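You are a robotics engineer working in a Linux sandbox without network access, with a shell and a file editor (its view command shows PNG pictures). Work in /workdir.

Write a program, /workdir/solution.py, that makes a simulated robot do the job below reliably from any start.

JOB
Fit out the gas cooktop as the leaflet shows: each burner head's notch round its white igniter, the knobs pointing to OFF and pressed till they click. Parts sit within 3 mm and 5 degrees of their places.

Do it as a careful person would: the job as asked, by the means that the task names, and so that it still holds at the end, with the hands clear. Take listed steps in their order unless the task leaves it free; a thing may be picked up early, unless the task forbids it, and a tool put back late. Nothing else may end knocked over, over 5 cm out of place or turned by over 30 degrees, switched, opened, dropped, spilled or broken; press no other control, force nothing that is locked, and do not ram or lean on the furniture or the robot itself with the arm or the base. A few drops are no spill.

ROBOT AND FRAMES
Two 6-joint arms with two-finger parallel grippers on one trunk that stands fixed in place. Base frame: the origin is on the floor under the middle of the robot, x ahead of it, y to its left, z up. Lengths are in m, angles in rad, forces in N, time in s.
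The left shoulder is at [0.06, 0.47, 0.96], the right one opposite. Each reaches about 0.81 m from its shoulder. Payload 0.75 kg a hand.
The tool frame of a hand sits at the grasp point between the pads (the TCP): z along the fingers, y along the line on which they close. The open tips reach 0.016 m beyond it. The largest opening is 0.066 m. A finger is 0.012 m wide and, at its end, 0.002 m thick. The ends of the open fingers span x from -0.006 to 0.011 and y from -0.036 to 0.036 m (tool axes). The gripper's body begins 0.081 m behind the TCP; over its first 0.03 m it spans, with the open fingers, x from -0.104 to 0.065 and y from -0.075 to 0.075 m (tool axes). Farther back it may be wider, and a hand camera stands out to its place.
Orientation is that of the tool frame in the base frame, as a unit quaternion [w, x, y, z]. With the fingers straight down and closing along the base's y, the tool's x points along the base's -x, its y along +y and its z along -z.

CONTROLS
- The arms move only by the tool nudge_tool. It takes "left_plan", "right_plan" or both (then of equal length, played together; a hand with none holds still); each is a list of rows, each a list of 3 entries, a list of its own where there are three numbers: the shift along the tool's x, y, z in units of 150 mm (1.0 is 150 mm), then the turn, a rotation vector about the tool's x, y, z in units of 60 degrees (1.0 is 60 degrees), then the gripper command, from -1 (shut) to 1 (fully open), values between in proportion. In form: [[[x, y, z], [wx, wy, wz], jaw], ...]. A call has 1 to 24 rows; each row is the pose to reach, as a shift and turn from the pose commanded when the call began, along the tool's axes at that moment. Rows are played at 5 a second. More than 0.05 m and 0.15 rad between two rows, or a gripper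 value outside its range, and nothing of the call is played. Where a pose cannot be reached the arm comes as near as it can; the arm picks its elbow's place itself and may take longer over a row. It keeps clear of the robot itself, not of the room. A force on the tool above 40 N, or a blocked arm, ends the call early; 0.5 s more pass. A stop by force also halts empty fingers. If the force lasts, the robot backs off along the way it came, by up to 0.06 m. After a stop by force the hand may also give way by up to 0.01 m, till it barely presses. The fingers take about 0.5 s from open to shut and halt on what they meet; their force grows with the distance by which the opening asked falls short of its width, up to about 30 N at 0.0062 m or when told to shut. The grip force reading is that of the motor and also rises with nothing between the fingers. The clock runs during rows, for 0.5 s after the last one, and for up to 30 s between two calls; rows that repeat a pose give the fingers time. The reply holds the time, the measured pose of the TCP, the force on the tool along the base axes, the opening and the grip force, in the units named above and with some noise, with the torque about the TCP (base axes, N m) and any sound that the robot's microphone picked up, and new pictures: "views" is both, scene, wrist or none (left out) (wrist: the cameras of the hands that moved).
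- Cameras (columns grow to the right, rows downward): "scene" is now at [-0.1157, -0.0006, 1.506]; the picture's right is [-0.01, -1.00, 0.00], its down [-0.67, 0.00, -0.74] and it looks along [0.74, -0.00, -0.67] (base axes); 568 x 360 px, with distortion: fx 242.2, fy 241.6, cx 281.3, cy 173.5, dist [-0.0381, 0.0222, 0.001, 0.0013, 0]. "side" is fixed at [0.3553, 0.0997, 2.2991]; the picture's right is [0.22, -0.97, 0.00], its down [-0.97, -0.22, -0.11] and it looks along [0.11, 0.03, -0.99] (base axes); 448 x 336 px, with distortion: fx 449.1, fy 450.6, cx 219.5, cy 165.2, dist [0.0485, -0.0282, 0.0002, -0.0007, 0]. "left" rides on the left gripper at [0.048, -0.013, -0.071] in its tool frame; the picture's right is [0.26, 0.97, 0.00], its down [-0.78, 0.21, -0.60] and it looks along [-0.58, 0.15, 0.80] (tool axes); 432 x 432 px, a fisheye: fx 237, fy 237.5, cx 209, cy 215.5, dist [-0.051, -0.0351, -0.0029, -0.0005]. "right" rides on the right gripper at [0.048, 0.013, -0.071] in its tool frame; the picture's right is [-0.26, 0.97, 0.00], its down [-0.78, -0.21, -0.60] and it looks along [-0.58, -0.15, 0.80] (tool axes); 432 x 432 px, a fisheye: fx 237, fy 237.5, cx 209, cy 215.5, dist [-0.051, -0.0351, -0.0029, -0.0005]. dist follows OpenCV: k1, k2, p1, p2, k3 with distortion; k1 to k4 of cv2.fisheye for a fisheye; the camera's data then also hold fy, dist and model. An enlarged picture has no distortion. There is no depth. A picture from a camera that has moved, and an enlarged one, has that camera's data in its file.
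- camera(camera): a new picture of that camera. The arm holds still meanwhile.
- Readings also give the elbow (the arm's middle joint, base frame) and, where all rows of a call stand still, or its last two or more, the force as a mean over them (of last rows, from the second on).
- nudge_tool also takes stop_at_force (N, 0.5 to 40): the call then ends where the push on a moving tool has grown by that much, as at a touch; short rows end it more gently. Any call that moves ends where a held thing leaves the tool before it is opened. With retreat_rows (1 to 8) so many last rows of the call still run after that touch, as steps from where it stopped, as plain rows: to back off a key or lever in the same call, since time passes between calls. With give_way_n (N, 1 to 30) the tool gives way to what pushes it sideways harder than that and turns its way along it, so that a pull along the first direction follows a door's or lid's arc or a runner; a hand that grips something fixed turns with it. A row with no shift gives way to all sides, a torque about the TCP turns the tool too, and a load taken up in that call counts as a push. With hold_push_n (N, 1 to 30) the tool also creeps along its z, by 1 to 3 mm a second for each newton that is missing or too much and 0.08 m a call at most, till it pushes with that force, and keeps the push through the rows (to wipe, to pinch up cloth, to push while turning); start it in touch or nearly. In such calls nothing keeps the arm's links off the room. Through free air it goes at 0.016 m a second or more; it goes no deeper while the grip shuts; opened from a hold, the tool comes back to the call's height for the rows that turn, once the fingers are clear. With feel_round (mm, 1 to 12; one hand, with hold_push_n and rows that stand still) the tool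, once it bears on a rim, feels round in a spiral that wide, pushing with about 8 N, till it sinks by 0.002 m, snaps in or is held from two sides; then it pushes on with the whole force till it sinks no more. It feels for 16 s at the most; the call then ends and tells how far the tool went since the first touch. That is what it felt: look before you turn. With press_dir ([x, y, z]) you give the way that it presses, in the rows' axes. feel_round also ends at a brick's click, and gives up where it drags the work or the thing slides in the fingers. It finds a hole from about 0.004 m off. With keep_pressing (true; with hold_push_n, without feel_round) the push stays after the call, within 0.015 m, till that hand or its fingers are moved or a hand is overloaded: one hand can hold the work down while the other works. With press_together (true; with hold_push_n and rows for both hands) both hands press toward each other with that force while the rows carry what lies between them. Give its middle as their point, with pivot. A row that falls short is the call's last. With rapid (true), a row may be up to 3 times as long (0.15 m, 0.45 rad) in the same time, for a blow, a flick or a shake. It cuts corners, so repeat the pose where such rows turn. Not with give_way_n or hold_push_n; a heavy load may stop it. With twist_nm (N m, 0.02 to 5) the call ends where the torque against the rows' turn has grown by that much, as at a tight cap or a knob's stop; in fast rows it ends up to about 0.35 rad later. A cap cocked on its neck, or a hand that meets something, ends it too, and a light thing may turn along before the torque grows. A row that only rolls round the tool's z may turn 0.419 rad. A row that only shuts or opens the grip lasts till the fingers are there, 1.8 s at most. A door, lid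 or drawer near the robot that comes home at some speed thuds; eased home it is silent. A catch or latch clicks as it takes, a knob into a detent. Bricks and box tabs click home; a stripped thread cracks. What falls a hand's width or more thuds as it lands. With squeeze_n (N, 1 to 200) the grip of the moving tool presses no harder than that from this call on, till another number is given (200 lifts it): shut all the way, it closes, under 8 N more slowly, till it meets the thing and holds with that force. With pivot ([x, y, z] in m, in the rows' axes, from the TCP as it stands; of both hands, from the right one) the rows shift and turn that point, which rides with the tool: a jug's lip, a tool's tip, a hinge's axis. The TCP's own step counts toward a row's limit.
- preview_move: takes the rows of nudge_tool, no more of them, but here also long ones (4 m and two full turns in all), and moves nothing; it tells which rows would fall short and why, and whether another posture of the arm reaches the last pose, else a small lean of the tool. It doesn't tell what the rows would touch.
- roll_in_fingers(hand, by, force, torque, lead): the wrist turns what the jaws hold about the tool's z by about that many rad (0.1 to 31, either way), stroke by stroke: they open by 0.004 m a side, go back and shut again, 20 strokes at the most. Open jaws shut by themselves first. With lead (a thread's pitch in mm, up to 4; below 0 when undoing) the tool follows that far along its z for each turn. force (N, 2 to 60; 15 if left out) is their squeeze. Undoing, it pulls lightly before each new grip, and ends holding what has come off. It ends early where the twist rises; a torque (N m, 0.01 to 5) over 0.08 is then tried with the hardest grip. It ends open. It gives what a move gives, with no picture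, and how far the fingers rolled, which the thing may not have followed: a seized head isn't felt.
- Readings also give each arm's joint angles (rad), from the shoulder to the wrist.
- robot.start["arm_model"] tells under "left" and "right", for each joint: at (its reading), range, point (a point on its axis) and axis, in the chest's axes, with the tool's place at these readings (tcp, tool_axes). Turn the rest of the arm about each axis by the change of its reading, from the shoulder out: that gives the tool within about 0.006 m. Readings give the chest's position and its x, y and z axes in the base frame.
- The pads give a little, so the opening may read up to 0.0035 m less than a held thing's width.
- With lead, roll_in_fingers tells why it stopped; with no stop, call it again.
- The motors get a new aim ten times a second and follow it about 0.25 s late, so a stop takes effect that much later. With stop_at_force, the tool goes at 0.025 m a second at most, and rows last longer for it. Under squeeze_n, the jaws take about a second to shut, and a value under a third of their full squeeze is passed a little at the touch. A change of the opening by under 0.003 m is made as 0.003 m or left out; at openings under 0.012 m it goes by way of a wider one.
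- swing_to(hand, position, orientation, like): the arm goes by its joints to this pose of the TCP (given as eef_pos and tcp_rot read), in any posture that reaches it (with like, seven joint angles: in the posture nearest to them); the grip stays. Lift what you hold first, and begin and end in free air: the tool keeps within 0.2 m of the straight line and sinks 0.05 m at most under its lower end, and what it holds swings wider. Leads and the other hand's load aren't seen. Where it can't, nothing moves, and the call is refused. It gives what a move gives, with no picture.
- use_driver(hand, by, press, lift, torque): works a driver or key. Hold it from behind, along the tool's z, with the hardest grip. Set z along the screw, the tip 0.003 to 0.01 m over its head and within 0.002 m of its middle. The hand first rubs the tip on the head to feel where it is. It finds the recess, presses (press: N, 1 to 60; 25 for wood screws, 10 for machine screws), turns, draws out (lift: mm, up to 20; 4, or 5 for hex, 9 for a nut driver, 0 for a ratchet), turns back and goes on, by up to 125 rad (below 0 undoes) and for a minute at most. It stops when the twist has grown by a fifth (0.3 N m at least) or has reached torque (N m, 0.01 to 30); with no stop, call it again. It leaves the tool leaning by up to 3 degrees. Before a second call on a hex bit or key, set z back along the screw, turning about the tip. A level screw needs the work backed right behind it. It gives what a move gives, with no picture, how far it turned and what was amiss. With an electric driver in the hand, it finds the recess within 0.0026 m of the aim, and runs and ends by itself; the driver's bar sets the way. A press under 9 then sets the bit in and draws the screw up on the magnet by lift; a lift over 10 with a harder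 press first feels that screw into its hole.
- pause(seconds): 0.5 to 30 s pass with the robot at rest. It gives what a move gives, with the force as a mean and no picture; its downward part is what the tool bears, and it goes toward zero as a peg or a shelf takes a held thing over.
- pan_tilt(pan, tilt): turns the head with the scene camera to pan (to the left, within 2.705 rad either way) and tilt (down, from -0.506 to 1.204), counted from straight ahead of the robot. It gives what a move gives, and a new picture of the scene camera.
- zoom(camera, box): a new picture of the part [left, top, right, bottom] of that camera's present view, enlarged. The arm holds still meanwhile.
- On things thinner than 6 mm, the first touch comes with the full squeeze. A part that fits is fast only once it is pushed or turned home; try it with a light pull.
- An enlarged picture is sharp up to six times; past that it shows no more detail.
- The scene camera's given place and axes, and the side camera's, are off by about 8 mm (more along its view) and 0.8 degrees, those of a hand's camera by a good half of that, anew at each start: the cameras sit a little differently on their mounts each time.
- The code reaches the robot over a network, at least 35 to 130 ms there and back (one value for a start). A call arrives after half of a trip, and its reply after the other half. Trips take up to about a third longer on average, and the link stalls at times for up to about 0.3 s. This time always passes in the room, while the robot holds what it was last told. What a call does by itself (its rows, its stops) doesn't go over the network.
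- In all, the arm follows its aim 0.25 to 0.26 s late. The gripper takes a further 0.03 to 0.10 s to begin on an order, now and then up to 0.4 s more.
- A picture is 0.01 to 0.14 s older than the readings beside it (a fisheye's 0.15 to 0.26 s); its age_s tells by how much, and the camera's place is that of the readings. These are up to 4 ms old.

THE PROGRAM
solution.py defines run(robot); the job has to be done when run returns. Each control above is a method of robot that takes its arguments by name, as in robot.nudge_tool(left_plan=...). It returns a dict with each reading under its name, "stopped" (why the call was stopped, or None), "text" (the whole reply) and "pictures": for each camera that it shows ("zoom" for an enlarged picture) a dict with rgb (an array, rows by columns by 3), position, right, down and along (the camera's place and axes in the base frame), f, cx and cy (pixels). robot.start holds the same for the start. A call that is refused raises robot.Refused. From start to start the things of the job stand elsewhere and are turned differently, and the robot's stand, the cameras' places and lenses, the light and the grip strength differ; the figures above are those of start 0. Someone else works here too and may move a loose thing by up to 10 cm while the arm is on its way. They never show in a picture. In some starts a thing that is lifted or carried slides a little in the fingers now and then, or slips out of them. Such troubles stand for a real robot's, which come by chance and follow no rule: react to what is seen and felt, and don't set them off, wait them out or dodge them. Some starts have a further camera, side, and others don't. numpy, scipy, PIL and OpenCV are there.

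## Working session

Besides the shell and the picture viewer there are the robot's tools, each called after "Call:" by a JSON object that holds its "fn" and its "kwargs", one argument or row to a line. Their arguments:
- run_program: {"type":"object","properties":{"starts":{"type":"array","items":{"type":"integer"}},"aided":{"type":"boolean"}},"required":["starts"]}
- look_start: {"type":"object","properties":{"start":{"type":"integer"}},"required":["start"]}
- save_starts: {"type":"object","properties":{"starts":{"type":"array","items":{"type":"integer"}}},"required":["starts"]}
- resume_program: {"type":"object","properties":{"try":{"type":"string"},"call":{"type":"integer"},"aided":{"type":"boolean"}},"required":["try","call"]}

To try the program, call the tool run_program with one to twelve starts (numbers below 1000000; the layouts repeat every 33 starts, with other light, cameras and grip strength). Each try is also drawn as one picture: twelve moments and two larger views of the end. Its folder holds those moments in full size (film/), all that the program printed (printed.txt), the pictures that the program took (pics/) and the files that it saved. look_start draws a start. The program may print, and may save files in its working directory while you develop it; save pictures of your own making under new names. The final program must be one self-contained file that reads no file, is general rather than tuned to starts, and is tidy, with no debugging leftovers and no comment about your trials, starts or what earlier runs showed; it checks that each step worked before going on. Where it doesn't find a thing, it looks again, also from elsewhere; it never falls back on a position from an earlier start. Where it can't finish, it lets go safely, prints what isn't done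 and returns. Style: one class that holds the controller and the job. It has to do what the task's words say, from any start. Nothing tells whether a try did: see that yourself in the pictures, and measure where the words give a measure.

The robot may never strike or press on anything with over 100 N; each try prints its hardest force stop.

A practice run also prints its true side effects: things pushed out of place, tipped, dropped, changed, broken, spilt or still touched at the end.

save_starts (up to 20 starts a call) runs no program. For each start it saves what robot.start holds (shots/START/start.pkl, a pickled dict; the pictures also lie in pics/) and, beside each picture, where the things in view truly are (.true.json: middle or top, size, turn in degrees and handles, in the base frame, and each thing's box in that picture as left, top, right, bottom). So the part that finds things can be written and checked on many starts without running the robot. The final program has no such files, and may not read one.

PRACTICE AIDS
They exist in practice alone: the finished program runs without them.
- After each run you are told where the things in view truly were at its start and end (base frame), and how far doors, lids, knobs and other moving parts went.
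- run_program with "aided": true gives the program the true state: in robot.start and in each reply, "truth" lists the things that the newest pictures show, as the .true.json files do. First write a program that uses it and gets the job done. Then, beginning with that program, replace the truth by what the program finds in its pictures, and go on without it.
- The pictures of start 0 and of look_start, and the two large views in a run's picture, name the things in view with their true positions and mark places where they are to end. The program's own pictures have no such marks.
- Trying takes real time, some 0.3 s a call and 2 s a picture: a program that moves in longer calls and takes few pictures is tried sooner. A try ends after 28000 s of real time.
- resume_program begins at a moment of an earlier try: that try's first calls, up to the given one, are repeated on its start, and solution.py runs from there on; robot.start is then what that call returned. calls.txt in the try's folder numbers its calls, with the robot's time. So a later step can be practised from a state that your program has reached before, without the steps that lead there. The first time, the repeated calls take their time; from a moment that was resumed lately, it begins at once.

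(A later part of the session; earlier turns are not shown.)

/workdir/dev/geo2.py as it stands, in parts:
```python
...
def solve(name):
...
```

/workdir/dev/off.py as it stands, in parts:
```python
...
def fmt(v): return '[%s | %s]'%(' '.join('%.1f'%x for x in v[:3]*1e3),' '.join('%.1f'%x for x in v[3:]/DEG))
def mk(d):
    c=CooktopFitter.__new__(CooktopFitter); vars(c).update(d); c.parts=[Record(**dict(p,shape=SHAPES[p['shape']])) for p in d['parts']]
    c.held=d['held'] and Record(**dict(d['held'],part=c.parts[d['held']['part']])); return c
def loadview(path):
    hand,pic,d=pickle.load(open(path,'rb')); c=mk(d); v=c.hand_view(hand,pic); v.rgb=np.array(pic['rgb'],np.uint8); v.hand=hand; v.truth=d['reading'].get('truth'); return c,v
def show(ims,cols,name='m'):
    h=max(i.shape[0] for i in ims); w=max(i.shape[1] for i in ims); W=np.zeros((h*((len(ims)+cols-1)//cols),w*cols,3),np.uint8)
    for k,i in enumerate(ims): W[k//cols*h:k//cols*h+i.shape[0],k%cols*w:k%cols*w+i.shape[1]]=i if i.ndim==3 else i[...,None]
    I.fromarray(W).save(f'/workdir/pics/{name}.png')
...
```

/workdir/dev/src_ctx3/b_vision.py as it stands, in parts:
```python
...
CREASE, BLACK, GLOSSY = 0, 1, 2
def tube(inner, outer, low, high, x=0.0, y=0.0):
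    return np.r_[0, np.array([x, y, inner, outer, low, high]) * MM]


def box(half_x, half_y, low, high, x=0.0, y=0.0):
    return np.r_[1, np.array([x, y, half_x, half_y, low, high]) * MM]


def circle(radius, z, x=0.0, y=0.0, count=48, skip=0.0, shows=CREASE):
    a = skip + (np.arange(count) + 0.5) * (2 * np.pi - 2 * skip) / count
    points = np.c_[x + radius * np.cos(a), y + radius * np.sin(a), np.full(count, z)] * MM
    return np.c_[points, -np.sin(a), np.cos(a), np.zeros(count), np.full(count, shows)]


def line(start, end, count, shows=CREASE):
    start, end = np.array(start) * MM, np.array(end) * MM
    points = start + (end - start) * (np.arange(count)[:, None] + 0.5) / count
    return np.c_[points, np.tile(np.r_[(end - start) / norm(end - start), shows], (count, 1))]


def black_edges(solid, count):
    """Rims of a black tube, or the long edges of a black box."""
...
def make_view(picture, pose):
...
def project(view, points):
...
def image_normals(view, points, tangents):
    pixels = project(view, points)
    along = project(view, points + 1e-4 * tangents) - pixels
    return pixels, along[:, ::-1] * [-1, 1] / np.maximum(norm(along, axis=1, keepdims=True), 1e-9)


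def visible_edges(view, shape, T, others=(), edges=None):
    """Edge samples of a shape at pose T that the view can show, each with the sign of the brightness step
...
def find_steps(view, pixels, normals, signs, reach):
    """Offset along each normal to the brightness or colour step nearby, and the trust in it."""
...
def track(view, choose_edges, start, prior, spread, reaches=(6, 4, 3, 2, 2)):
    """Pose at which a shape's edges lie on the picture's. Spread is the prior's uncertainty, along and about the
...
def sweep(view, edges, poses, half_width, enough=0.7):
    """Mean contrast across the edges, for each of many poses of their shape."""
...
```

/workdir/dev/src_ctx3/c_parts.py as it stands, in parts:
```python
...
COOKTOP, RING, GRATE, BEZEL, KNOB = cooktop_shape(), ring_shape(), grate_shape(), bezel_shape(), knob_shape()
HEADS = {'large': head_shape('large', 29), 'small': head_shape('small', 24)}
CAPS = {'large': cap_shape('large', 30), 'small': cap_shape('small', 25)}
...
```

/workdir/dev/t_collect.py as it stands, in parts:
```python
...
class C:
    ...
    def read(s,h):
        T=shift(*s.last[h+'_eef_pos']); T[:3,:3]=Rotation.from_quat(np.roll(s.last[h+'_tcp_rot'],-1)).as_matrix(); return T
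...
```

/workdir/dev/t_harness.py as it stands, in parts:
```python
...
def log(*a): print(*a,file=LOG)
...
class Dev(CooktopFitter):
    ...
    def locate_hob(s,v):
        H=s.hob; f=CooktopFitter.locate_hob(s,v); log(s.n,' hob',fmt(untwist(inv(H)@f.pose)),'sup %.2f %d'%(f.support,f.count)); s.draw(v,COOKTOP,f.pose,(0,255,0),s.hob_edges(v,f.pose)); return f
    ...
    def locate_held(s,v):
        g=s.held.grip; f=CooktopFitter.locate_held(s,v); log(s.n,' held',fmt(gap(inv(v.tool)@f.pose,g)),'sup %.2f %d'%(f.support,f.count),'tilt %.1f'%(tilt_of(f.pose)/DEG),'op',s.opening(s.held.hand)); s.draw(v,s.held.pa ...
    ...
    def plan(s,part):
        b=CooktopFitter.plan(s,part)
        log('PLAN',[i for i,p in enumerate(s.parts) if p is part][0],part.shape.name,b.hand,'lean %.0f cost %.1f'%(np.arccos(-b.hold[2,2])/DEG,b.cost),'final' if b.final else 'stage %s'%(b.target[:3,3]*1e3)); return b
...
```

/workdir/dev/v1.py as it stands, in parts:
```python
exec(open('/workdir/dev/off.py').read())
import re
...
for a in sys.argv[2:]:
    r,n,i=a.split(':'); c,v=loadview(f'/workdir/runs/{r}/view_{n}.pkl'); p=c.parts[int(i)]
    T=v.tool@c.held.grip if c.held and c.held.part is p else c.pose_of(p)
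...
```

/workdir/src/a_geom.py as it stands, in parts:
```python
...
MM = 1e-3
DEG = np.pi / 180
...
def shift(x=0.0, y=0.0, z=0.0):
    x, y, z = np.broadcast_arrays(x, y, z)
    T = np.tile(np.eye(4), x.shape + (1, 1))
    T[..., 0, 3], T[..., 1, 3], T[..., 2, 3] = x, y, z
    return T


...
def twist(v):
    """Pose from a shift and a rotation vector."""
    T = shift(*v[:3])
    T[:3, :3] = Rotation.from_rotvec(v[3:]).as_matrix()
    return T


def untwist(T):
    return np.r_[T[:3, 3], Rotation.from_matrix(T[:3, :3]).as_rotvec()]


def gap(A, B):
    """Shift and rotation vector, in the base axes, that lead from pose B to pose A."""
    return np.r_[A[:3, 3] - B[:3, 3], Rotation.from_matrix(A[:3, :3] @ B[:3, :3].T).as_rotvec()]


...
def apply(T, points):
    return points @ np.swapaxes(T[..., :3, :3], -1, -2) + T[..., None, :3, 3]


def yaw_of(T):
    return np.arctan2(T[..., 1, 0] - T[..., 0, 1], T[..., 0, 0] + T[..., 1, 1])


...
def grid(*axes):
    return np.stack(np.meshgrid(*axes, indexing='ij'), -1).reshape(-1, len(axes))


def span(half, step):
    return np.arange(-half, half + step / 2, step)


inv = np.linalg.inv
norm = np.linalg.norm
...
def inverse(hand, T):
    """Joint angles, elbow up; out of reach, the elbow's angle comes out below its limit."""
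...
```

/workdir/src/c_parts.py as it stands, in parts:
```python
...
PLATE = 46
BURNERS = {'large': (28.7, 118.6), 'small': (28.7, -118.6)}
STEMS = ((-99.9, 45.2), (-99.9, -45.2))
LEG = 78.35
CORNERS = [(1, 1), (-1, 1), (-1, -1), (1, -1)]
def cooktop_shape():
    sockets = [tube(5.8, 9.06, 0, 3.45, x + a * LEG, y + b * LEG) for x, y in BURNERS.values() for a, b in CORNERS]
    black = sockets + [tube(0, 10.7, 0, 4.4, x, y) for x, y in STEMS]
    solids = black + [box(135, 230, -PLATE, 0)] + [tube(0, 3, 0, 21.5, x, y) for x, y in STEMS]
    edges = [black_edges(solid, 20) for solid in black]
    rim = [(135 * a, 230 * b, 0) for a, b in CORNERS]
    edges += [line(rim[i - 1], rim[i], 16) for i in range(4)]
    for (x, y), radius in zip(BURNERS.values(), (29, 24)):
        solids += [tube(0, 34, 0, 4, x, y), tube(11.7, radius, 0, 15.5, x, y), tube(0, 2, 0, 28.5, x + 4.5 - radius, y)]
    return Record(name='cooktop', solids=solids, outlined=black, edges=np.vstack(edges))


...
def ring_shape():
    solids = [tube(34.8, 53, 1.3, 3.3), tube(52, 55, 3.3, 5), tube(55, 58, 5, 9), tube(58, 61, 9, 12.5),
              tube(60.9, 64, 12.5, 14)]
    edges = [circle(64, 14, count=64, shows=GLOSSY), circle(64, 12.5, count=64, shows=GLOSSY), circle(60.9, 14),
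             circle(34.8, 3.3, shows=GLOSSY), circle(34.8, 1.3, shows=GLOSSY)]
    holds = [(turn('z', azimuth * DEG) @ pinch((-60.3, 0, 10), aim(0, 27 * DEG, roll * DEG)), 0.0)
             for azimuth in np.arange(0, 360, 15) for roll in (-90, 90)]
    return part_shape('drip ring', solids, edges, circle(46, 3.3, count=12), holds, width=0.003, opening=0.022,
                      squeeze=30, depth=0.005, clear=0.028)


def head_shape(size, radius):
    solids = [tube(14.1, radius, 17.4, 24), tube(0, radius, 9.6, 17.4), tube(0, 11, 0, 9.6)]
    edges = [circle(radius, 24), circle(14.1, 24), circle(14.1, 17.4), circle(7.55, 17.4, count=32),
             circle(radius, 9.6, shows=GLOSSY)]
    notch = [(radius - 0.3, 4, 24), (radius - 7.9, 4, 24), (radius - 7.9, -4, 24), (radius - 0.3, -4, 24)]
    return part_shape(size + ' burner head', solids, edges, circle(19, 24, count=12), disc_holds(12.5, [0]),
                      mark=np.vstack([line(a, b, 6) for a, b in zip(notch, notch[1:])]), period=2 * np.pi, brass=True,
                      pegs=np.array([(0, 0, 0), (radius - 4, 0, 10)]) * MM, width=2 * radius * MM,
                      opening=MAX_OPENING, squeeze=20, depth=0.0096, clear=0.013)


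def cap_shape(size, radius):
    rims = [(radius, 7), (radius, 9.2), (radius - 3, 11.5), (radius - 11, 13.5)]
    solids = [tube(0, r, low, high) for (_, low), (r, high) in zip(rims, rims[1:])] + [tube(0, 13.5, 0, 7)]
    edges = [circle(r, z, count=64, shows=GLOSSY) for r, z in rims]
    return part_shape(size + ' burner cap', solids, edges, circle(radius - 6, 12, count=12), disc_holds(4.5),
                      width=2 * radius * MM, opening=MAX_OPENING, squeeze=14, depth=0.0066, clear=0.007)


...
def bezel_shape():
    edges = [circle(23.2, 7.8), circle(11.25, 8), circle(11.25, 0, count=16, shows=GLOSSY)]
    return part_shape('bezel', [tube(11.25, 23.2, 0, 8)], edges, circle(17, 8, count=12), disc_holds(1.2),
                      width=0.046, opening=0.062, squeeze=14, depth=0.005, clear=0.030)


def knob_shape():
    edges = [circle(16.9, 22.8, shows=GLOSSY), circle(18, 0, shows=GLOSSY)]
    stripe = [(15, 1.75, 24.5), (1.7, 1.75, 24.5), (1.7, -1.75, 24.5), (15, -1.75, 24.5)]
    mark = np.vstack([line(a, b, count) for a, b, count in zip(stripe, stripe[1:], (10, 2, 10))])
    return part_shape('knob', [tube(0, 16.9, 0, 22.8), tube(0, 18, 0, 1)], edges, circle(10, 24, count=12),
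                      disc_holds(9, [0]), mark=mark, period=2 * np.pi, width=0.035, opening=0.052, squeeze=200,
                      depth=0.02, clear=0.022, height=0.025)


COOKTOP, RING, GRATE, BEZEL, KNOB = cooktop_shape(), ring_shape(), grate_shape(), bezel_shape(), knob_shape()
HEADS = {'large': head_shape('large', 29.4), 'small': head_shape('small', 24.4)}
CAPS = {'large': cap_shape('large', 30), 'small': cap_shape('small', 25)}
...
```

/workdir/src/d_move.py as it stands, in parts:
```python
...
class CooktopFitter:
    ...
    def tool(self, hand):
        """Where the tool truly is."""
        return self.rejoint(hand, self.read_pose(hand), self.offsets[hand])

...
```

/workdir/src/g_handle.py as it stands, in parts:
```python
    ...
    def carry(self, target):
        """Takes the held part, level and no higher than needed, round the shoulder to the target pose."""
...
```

View /workdir/pics/m.png

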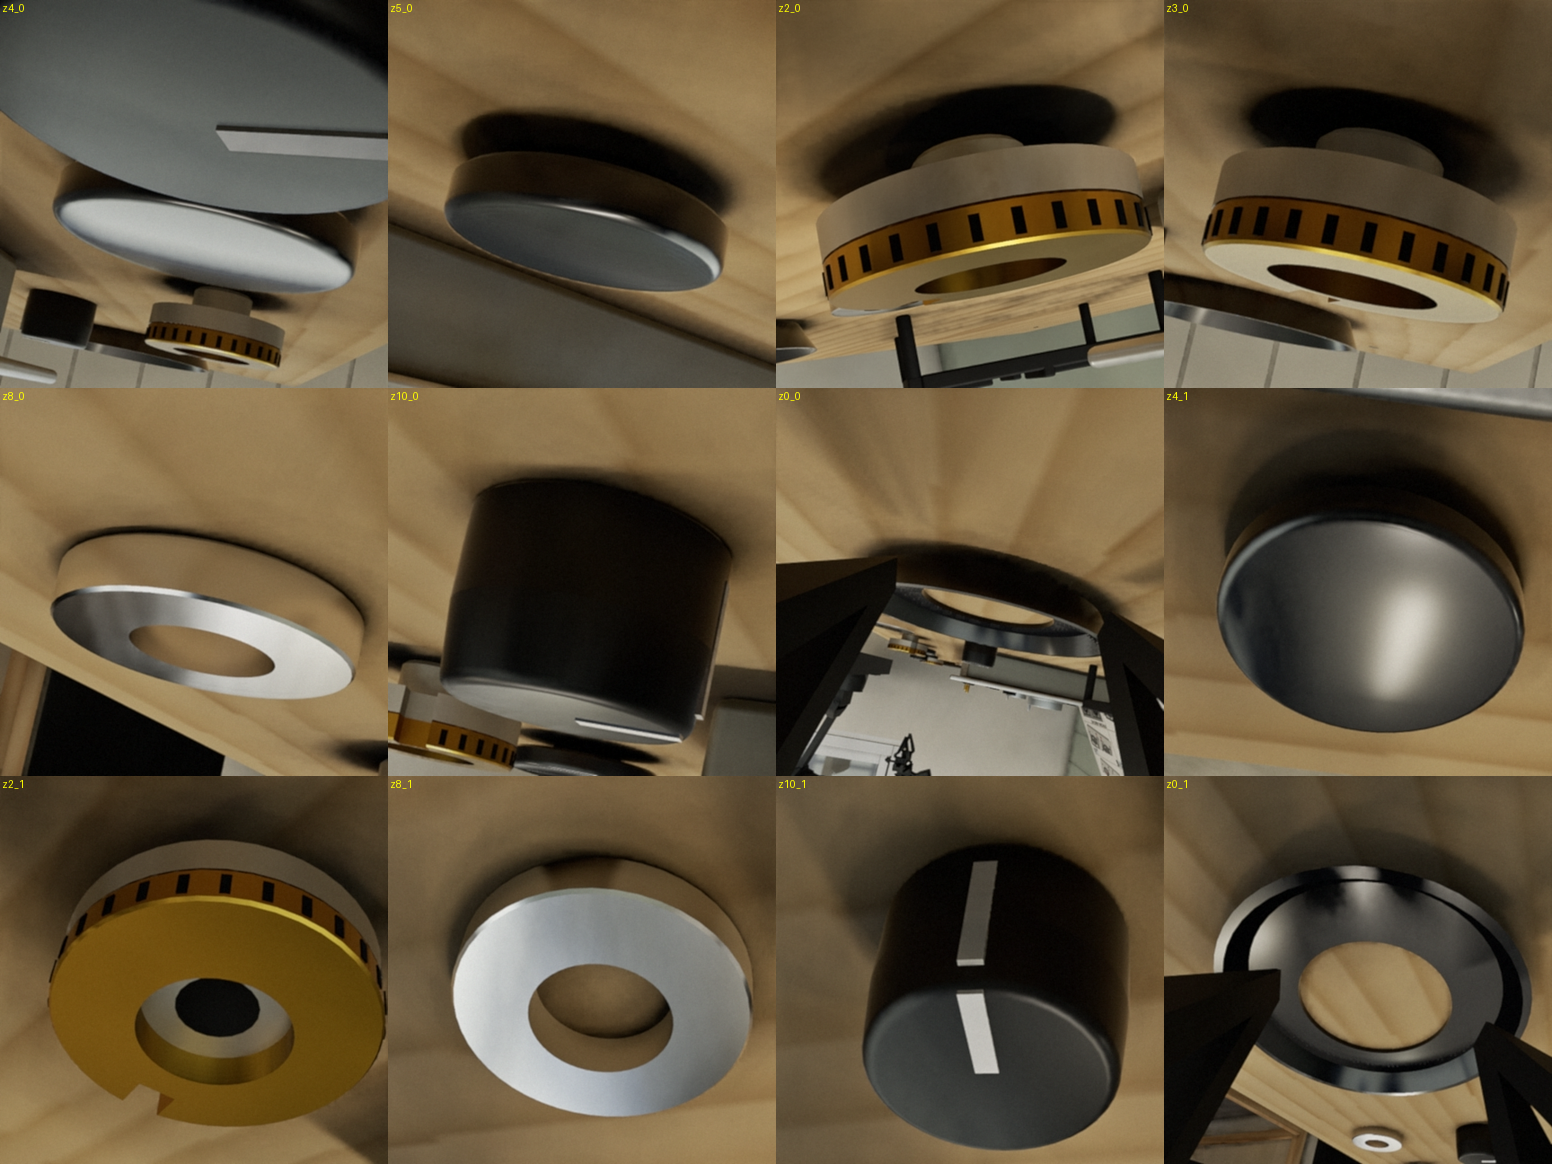

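```bash
cd /workdir && cat > dev/geo3.py <<'E'
exec(open('/workdir/dev/off.py').read())
def zv(n):
    p,pose,d=pickle.load(open(f'/workdir/runs/026_start0/{n}.pkl','rb')); v=make_view(p,pose); v.rgb=np.array(p['rgb'],np.uint8); v.c=mk(d); v.T=v.c.parts[int(n[1:].split('_')[0])].pose; return v
def build(circ,solids):
    sh=Record(solids=solids,outlined=solids,edges=np.vstack([circle(r,z,count=120,shows=k) for r,z,k in circ])); return sh
def overlay(v,sh,T,k=1.4):
    im=cv2.resize((255*(v.rgb/255.)**0.55).astype(np.uint8),None,fx=k,fy=k,interpolation=cv2.INTER_CUBIC)
    for u in (project(v,apply(T,visible_edges(v,sh,T)[:,:3]))+0.5)*k-0.5: cv2.circle(im,(int(u[0]*16),int(u[1]*16)),13,(255,0,255),-1,cv2.LINE_AA,4)
    return im
def place(v,sh):
    near=grid(span(0.009,0.0006),span(0.009,0.0006),span(0.004,0.001)); P=shift(*near.T)@v.T
    T=P[np.argmax(sweep(v,visible_edges(v,sh,v.T),P,0.0006,0.5))]
    return track(v,lambda T:visible_edges(v,sh,T),T,T,[.01,.01,.01,.005,.005,.001],(8,6,4,3,3,2)).pose
def refine(vs,Ts,make,x0,sig):
    x=np.array(x0,float)
    for reach in (6,4,3,2,2):
        sh=make(x); rows=[];rhs=[]; n=len(x); N=n+5*len(vs)
        for i,(v,T) in enumerate(zip(vs,Ts)):
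            E=visible_edges(v,sh,T); idx=[np.argmin(norm(sh.edges[:,:3]-e[:3],axis=1)) for e in E]
            px,nn=image_normals(v,apply(T,E[:,:3]),E[:,3:6]@T[:3,:3].T); o,t=find_steps(v,px,nn,E[:,6],reach); J=np.zeros((len(E),N))
            for j in range(n): J[:,j]=((project(v,apply(T,make(x+0.01*np.eye(n)[j]).edges[idx,:3]))-px)*nn).sum(1)/0.01
            for j in range(5): J[:,n+5*i+j]=((project(v,apply(T@twist(1e-5*np.eye(6)[j]),E[:,:3]))-px)*nn).sum(1)/1e-5
            w=np.sqrt(t/(1+(o/(0.5*reach))**2)); rows.append(J*w[:,None]); rhs.append(o*w)
        pr=np.r_[1/np.array(sig),np.tile([10,10,10,1000,1000],len(vs))]; b0=np.r_[x0-x,np.concatenate([np.r_[0,0,0,-untwist(inv(v.T)@T)[3:5]] for v,T in zip(vs,Ts)])]
        d=np.linalg.lstsq(np.vstack(rows+[np.diag(pr)]),np.concatenate(rhs+[pr*b0]),rcond=None)[0]
        x+=d[:n]; Ts=[T@twist(np.r_[d[n+5*i:n+5*i+5],0]) for i,T in enumerate(Ts)]
    return x,Ts
def cap(R): return lambda x: build([(R,x[0],GLOSSY),(R,x[1],GLOSSY),(x[2],13.2,GLOSSY)],[tube(0,R,x[0],x[1]),tube(0,x[2],x[1],13.2)])
def head(R): return lambda x: build([(R,x[0],GLOSSY),(R,x[1],CREASE),(R,x[2],GLOSSY),(x[3],24,CREASE),(x[4],24,CREASE),(x[4],x[5],CREASE),(x[6],x[5],CREASE),(x[7],0,GLOSSY)],[tube(0,R,x[0],x[5]),tube(x[4],R,x[5],x[2]),tube(x[4],x[3],x[2],24),tube(0,x[7],0,x[0])])
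bez=lambda x: build([(23,x[0],GLOSSY),(23,x[1],CREASE),(x[2],8,CREASE),(x[2],x[0],GLOSSY)],[tube(x[2],23,x[0],x[1]),tube(x[2],22.4,x[1],8)])
knob=lambda x: build([(x[0],x[1],GLOSSY),(x[2],x[3],GLOSSY),(x[4],24,GLOSSY)],[tube(0,x[0],x[1],x[1]+1),tube(0,x[2],x[1],x[3]),tube(0,x[4],x[3],24)])
ims=[]
for names,make,x0,sig in ((['z5_0'],cap(25),[6,12.2,24],[1,.5,.5]),(['z4_1'],cap(30),[6,12.2,29],[1,.5,.5]),(['z2_0','z2_1'],head(29),[10,17.5,23.3,28.3,14.1,17.4,7.55,11],[1]*8),(['z3_0','z3_1'],head(24),[10,17.5,23.3,23.3,14.1,17.4,7.55,11],[1]*8),
   (['z8_0','z8_1'],bez,[0,7.5,11.25],[1]*3),(['z10_0','z10_1'],knob,[18,0,17,22.5,15.5],[0.01,1,1,1,1])):
    vs=[zv(n) for n in names]; Ts=[place(v,make(x0)) for v in vs]; x,Ts=refine(vs,Ts,make,np.array(x0,float),sig); print(names,x,[fmt(gap(T,v.T)) for T,v in zip(Ts,vs)])
    ims+=[overlay(v,make(x),T,1.05) for v,T in zip(vs,Ts)]
show(ims,4)
E
timeout 300 python3 dev/geo3.py
```

```text
['z5_0'] [ 4.79 11.95 24.1 ] ['[5.4 4.9 -0.7 | 0.1 0.0 0.0]']
['z4_1'] [ 6.17 12.06 29.39] ['[-3.2 -1.6 1.3 | -0.0 -0.0 0.0]']
['z2_0', 'z2_1'] [10.35 17.23 23.47 28.5  13.96 17.29  7.65 11.  ] ['[-2.2 2.7 1.9 | -0.0 0.1 -0.0]', '[2.0 4.0 1.2 | 0.1 -0.1 0.0]']
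['z3_0', 'z3_1'] [10.32 17.17 23.62 23.63 13.89 17.35  7.62 11.  ] ['[-1.0 -2.8 2.0 | 0.2 0.3 0.0]', '[1.2 -2.8 4.0 | -0.0 0.1 0.0]']
['z8_0', 'z8_1'] [ 0.27  7.93 11.28] ['[2.0 -0.7 3.9 | -0.2 -0.1 -0.0]', '[0.7 -3.1 4.5 | -0.0 -0.0 0.0]']
['z10_0', 'z10_1'] [18.    0.12 16.96 22.99 16.51] ['[-2.3 -6.0 1.7 | 0.0 -0.0 -0.0]', '[-2.7 -2.7 2.9 | -0.0 0.0 0.0]']
```

View /workdir/pics/m.png

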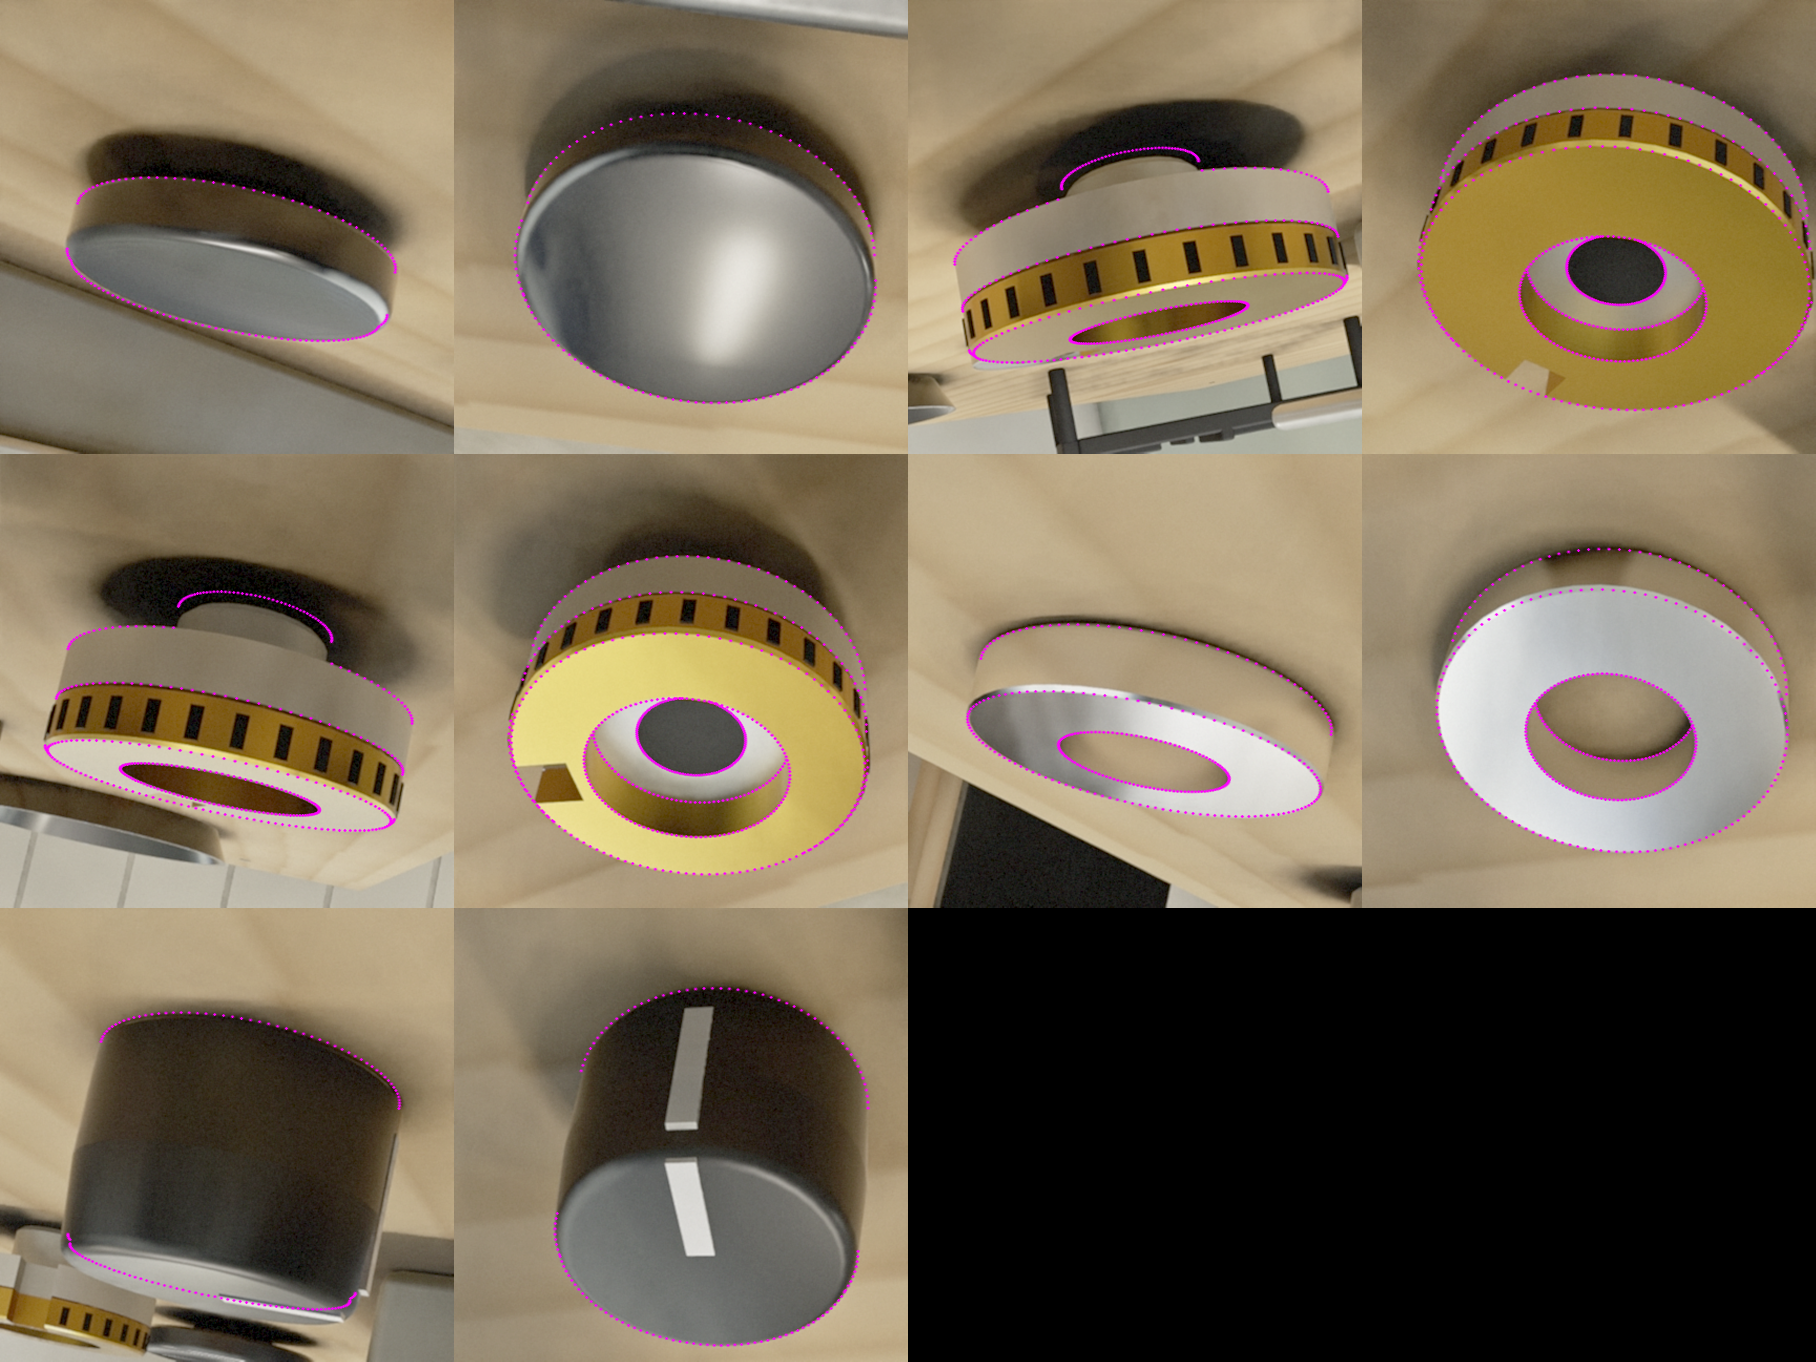

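```bash
cd /workdir && python3 - <<'E'
def sub(f,a,b,n=1):
    s=open(f).read(); assert a in s,(f,a); open(f,'w').write(s.replace(a,b) if n==0 else s.replace(a,b,n))
f='src/c_parts.py'
sub(f,"head_shape('large', 29.4), 'small': head_shape('small', 24.4)","head_shape('large', 29), 'small': head_shape('small', 24)")
sub(f,'''[tube(14.1, radius, 17.4, 24), tube(0, radius, 9.6, 17.4), tube(0, 11, 0, 9.6)]
    edges = [circle(radius, 24), circle(14.1, 24), circle(14.1, 17.4), circle(7.55, 17.4, count=32),
             circle(radius, 9.6, shows=GLOSSY)]''','''[tube(13.9, radius, 17.3, 23.7), tube(0, radius, 10.3, 17.3), tube(0, 11, 0, 10.3)]
    edges = [circle(radius, 23.7), circle(13.9, 24), circle(13.9, 17.3), circle(7.6, 17.3, count=32),
             circle(radius, 17.2), circle(radius, 10.3, shows=GLOSSY)]''')
sub(f,'''    rims = [(radius, 7), (radius, 9.2), (radius - 3, 11.5), (radius - 11, 13.5)]
    solids = [tube(0, r, low, high) for (_, low), (r, high) in zip(rims, rims[1:])] + [tube(0, 13.5, 0, 7)]
    edges = [circle(r, z, count=64, shows=GLOSSY) for r, z in rims]''','''    solids = [tube(0, radius, 5.8, 13), tube(0, 13.5, 0, 5.8)]
    edges = [circle(radius, z, count=64, shows=GLOSSY) for z in (5.8, 13)]''')
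E
cat > dev/geo4.py <<'E'
exec(open('/workdir/dev/off.py').read())
import re
P0=dict(leg=78.35,bu=28.7,bv=118.6,su=-99.9,sv=45.2,sin=5.8,sout=9.06,sh=3.45,tr=10.7,th=4.4,pu=135,pv=230,pz=0,
  r1=64,r1z=14,r2=64,r2z=12.5,r3=60.9,r3z=14,r4=34.8,r4z=3.3,r5=34.8,r5z=1.3, h1=0,h1z=23.7,h2=13.9,h2z=24,h3=13.9,h3z=17.3,h4=7.6,h4z=17.3,h5=0,h5z=17.2,h6=0,h6z=10.3,c1=0,c1z=5.8,c2=0,c2z=12.8)
SIG={k:0.5 for k in P0}; SIG.update({k:0.1 for k in P0 if k[0]=='h'}); SIG.update(bv=0.1,sv=0.2,pu=0.3,pv=0.3,r1=0.1,r1z=0.2,c1=0.15,c2=0.3); PRI=dict(P0,bv=118.1,sv=45,su=-100,bu=28)
K=list(P0)
def make(x):
    p=Record(**dict(zip(K,x))); out={}
    black=[tube(p.sin,p.sout,0,p.sh,p.bu+a*p.leg,s*p.bv+b*p.leg) for s in (1,-1) for a,b in CORNERS]+[tube(0,p.tr,0,p.th,p.su,s*p.sv) for s in (1,-1)]
    rim=[(p.pu*a,p.pv*b,p.pz) for a,b in CORNERS]
    out['cooktop']=np.vstack([black_edges(s,20) for s in black]+[line(rim[i-1],rim[i],16) for i in range(4)])
    at=lambda E,s,z: E+np.r_[p.bu*MM,s*p.bv*MM,z*MM,0,0,0,0]*0
    out['drip ring']=np.vstack([circle(p.r1,p.r1z,count=64),circle(p.r2,p.r2z,count=64),circle(p.r3,p.r3z),circle(p.r4,p.r4z),circle(p.r5,p.r5z)])
    for n,R in (('large',29),('small',24)):
        out[n+' burner head']=np.vstack([circle(R+p.h1,p.h1z),circle(p.h2,p.h2z),circle(p.h3,p.h3z),circle(p.h4,p.h4z,count=32),circle(R+p.h5,p.h5z),circle(R+p.h6,p.h6z)])
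        out[n+' burner cap']=np.vstack([circle(R+1+p.c1,p.c1z,count=64),circle(R+1+p.c2,p.c2z,count=64)])
    return out
x=np.array(list(P0.values()),float); E0=make(x); D={n:np.stack([(make(x+e)[n]-E0[n])[:,:3] for e in np.eye(len(K))]) for n in E0}; x0=x.copy()
views=[]
for r in sys.argv[1:]:
    for n in sorted(set(int(m) for m in re.findall(r'^(\d+)  hob',open(f'/workdir/runs/{r}/log.txt').read(),re.M))):
        c,v=loadview(f'/workdir/runs/{r}/view_{n}.pkl')
        if c.held: c.locate_held(v)
        f=c.locate_hob(v); items=[]
        ps=[(i,p) for i,p in enumerate(c.parts[:6]) if p.fitted]
        new=[(i,p) for i,p in enumerate(c.parts[:6]) if not p.fitted and not c.held and p.pose[2,3]>0.77 and norm((inv(c.hob@p.place)@p.pose)[:3,3])<0.003]
        for i,p in new: p.fitted=True; p.pose=p.place
        ps+=new
        for i,p in [(-1,None)]+ps:
            sh=p.shape if p else COOKTOP; base=sh.plain if p else sh.edges
            others=[(q.shape.solids,f.pose@q.place) for j,q in ps if j!=i]+v.in_hand+([(COOKTOP.solids,f.pose)] if p else [])
            L=shift(*p.place[:3,3]) if p else np.eye(4)
            E=visible_edges(v,sh,f.pose@L,others,base)
            if len(E)<10: continue
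            idx=np.array([np.argmin(norm(base[:,:6]-e[:6],axis=1)) for e in E]); items.append((i,sh.name,idx,E[:,6],L[2,3]))
        views.append(Record(v=v,T=f.pose,items=items,run=r))
keys=sorted({(w.run,it[0]) for w in views for it in w.items if it[0]>=0}); off=np.zeros((len(keys),2)); n=len(K); print(len(views),'views',len(keys),'parts')
for reach in (3,3,2,2,2,2):
    N=n+2*len(keys); A=np.zeros((N,N)); b=np.zeros(N); back=[]; E1=make(x); res={}
    for w in views:
        rows=[];rhs=[]
        for i,name,idx,sg,z in w.items:
            P=E1[name][idx,:3].copy(); dP=D[name][:,idx].copy()
            if i>=0:
                s=1-2*(i%2); k=keys.index((w.run,i)); P+=[(x[1]+off[k,0])*MM,(s*x[2]+off[k,1])*MM,z]; dP[1,:,0]+=MM; dP[2,:,1]+=s*MM
            px,nn=image_normals(w.v,apply(w.T,P),E1[name][idx,3:6]@w.T[:3,:3].T); o,t=find_steps(w.v,px,nn,sg,reach)
            G=np.stack([((project(w.v,apply(w.T,P+1e-5*e))-px)*nn).sum(1)/1e-5 for e in np.eye(3)],1)
            J=np.zeros((len(P),N+6)); J[:,:n]=np.einsum('kij,ij->ik',dP,G); J[:,N:N+3]=G; J[:,N+3:]=np.cross(P,G)
            if i>=0: J[:,n+2*k:n+2*k+2]=G[:,:2]*MM
            ww=np.sqrt(t/(1+(o/(0.3*reach))**2)**2); rows.append(J*ww[:,None]); rhs.append(o*ww); res.setdefault(name,[]).append(np.c_[o,t])
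        J=np.vstack(rows); o=np.concatenate(rhs); H=J.T@J; g=J.T@o; Hi=inv(H[N:,N:]+np.eye(6))
        A+=H[:N,:N]-H[:N,N:]@Hi@H[N:,:N]; b+=g[:N]-H[:N,N:]@Hi@g[N:]; back.append((Hi,H[N:,:N],g[N:]))
    A*=0.3; b*=0.3
    pr=1/np.r_[[SIG[k] for k in K],np.repeat([1.2 if k[1]<2 else 0.5 for k in keys],2)]**2
    d=np.linalg.solve(A+np.diag(pr),b+pr*np.r_[np.array([PRI[k] for k in K])-x,-off.ravel()]); x+=d[:n]; off+=d[n:].reshape(-1,2)
    for w,(Hi,B,g) in zip(views,back): w.T=w.T@twist(Hi@(g-B@d))
print(' '.join('%s %.2f(%+.2f)'%(k,a,a-c) for k,a,c in zip(K,x,x0)))
print([(k[0][-1],k[1],*np.round(o,1).tolist()) for k,o in zip(keys,off)])
for name,r in res.items(): r=np.vstack(r); print(name,len(r),'support %.2f'%((np.abs(r[:,0])<1)*r[:,1]).mean(),'med %.2f'%np.median(np.abs(r[r[:,1]>0.5,0])))
E
timeout 500 python3 dev/geo4.py 024_start0 024_start1 024_start2 024_start3
```

```text
51 views 17 parts
leg 77.88(-0.47) bu 28.09(-0.61) bv 118.08(-0.52) su -99.72(+0.18) sv 45.08(-0.12) sin 5.79(-0.01) sout 9.21(+0.15) sh 3.86(+0.41) tr 10.90(+0.20) th 4.30(-0.10) pu 134.83(-0.17) pv 229.53(-0.47) pz -1.47(-1.47) r1 64.19(+0.19) r1z 14.19(+0.19) r2 64.15(+0.15) r2z 12.62(+0.12) r3 61.24(+0.34) r3z 14.12(+0.12) r4 34.66(-0.14) r4z 3.51(+0.21) r5 34.80(+0.00) r5z 1.30(+0.00) h1 0.06(+0.06) h1z 23.76(+0.06) h2 14.03(+0.13) h2z 24.00(+0.00) h3 13.94(+0.04) h3z 17.31(+0.01) h4 7.63(+0.03) h4z 17.26(-0.04) h5 0.02(+0.02) h5z 17.19(-0.01) h6 -0.01(-0.01) h6z 10.30(-0.00) c1 -0.03(-0.03) c1z 5.87(+0.07) c2 -0.11(-0.11) c2z 12.65(-0.15)
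[('0', 0, -0.1, -0.7), ('0', 1, 0.4, 0.2), ('1', 0, 1.6, 0.6), ('1', 1, 0.5, -0.0), ('1', 2, -0.1, 0.2), ('1', 3, -0.2, 0.0), ('1', 4, 0.2, -0.2), ('1', 5, -0.0, -0.2), ('2', 0, 1.0, 0.2), ('2', 1, 0.5, 1.1), ('2', 2, 0.1, 0.1), ('2', 3, -0.1, -0.1), ('2', 5, -0.1, 0.0), ('3', 0, 0.7, 0.1), ('3', 1, 0.7, 0.8), ('3', 2, -0.3, 0.0), ('3', 3, -0.1, -0.0)]
cooktop 5350 support 0.94 med 0.17
drip ring 3825 support 0.80 med 0.23
small burner head 917 support 0.60 med 0.63
large burner head 662 support 0.69 med 0.59
small burner cap 132 support 0.75 med 0.38
large burner cap 66 support 0.87 med 0.32
```

```bash
cd /workdir && python3 - <<'E'
def sub(f,a,b,n=1):
    s=open(f).read(); assert a in s,(f,a); open(f,'w').write(s.replace(a,b) if n==0 else s.replace(a,b,n))
f='src/c_parts.py'
sub(f,"{'large': (28.7, 118.6), 'small': (28.7, -118.6)}","{'large': (28, 118), 'small': (28, -118)}")
sub(f,"((-99.9, 45.2), (-99.9, -45.2))","((-99.8, 45), (-99.8, -45))")
sub(f,"LEG = 78.35","LEG = 77.9")
sub(f,"tube(5.8, 9.06, 0, 3.45,","tube(5.8, 9.2, 0, 3.9,")
sub(f,"tube(0, 10.7, 0, 4.4, x, y)","tube(0, 10.9, 0, 4.3, x, y)")
sub(f,"[box(135, 230, -PLATE, 0)]","[box(134.8, 229.6, -PLATE, -1.4), box(131, 226, -1.4, 0)]")
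sub(f,"rim = [(135 * a, 230 * b, 0) for","rim = [(134.8 * a, 229.6 * b, -1.4) for")
sub(f,'''[tube(34.8, 53, 1.3, 3.3), tube(52, 55, 3.3, 5), tube(55, 58, 5, 9), tube(58, 61, 9, 12.5),
              tube(60.9, 64, 12.5, 14)]
    edges = [circle(64, 14, count=64, shows=GLOSSY), circle(64, 12.5, count=64, shows=GLOSSY), circle(60.9, 14),
             circle(34.8, 3.3, shows=GLOSSY), circle(34.8, 1.3, shows=GLOSSY)]''','''[tube(34.7, 53, 1.3, 3.5), tube(52, 55, 3.5, 5), tube(55, 58, 5, 9), tube(58, 61.2, 9, 12.6),
              tube(61.2, 64.2, 12.6, 14.2)]
    edges = [circle(64.2, z, count=64, shows=GLOSSY) for z in (12.6, 14.2)] + [circle(61.2, 14.2)]
    edges += [circle(34.7, z, shows=GLOSSY) for z in (1.3, 3.5)]''')
sub(f,"circle(46, 3.3, count=12)","circle(46, 3.5, count=12)")
sub(f,"[tube(0, radius, 5.8, 13), tube(0, 13.5, 0, 5.8)]","[tube(0, radius, 5.8, 12.6), tube(0, 13.5, 0, 5.8)]")
sub(f,"for z in (5.8, 13)]","for z in (5.8, 12.6)]")
sub(f,"depth=0.0066, clear=0.007)","depth=0.006, clear=0.007, height=0.014)")
sub(f,"tube(13.9, radius, 17.3, 23.7)","tube(14, radius, 17.3, 23.7)")
sub(f,"circle(13.9, 24), circle(13.9, 17.3)","circle(14, 24), circle(14, 17.3)")
sub(f,"[circle(23.2, 7.8), circle(11.25, 8), circle(11.25, 0, count=16, shows=GLOSSY)]","[circle(23, 7.8), circle(11.3, 8), circle(11.3, 0.2, count=16, shows=GLOSSY)]")
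sub(f,"[tube(11.25, 23.2, 0, 8)]","[tube(11.3, 23, 0.2, 7.8)]")
sub(f,"[circle(16.9, 22.8, shows=GLOSSY), circle(18, 0, shows=GLOSSY)]","[circle(16.9, 23.4, shows=GLOSSY), circle(18, 0, shows=GLOSSY)]")
sub(f,"tube(0, 16.9, 0, 22.8)","tube(0, 16.9, 0, 23.4)")
E
cat > dev/c1.py <<'E'
exec(open('/workdir/dev/off.py').read())
c,v=loadview('/workdir/runs/024_start1/view_214.pkl'); c.locate_held(v); h='right'
print(inverse(h,c.tool(h)),c.tool(h)[:3,3],c.target[h][:3,3],c.command[h][:3,3], c.reading['right_wrist_force'])
p=c.held.part; c.held,H=None,c.held; m=c.plan(p); c.held=H
def play(hand,poses,**k):
    for T in poses: print(T[:3,3]*1e3,inverse(hand,T),round(yaw_of(T@H.grip)/DEG))
c.play=play; c.carry(shift(z=0.027)@m.target)
E
timeout 100 python3 dev/c1.py; cat runs/024_start1/log.txt | sed -n '/PLAN 7/,$p' | head -8 | cut -c1-200
```

```text
[ 0.48  1.02  0.87 -0.11  0.76  0.22] [ 0.66 -0.18  0.79] [ 0.66 -0.17  0.81] [ 0.67 -0.17  0.87] [22.2, 11.8, -19.8]
[ 656.32 -175.19 1078.8 ] [ 0.48  0.9   0.2  -0.08  1.53  0.14] 18
[ 656.32 -175.19 1078.8 ] [ 0.48  0.9   0.2  -0.08  1.53  0.14] 18
[ 623.49 -155.24 1078.8 ] [ 0.56  0.89  0.2  -0.17  1.56  0.29] 13
[ 601.34 -143.35 1078.8 ] [ 0.61  0.88  0.2  -0.22  1.59  0.39] 9
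[ 567.86 -127.61 1066.8 ] [ 0.69  0.74  0.5  -0.3   1.48  0.59] 4
[ 534.19 -114.39 1054.8 ] [ 0.76  0.64  0.73 -0.37  1.41  0.79] -2
[ 511.74 -106.96 1046.8 ] [ 0.81  0.59  0.83 -0.41  1.4   0.91] -6
[ 478.16  -97.86 1034.8 ] [ 0.89  0.55  0.94 -0.46  1.41  1.1 ] -11
[ 444.84  -91.19 1022.8 ] [ 0.95  0.52  1.03 -0.5   1.43  1.28] -17
[ 422.86  -88.07 1014.8 ] [ 1.    0.5   1.08 -0.51  1.45  1.39] -21
[ 390.33  -85.32 1002.8 ] [ 1.06  0.49  1.15 -0.52  1.49  1.55] -26
[ 390.33  -85.32 1002.8 ] [ 1.06  0.49  1.15 -0.52  1.49  1.55] -26
[ 390.33  -85.32 1002.8 ] [ 1.06  0.49  1.15 -0.52  1.49  1.55] -26
PLAN 7 grate right lean 30 cost 9.5 stage [ 400.  -120.   738.8]
208  part grate [0.4 1.4 -1.4 | 0.0 0.1 -0.0] sup 0.97 155
209    miss [ 0.4 -1.1 -2.7] F [-1.9, -0.6, 2.5]
210  part grate [-0.0 -0.2 -0.1 | -0.0 0.1 0.1] sup 0.97 98
211    miss [-0.6 -0.2 -3.3] F [-2.6, -1.8, 3.4]
214  held [-0.2 -0.1 -0.3 | -0.1 -0.1 0.2] sup 0.90 73 tilt 1.5 op 0.0066
215 STOP stopped in row 2 (right hand): the force on the tool passed its limit at 40 N (the readings are from after the stop); the commanded pose is now the measured one
215 TEXT stops so far: 1, the hardest at 40 N / stopped in row 2 (right hand): the force on the tool passed its limit at 40 N (the readings are from after the stop); the commanded pose is now the meas
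```

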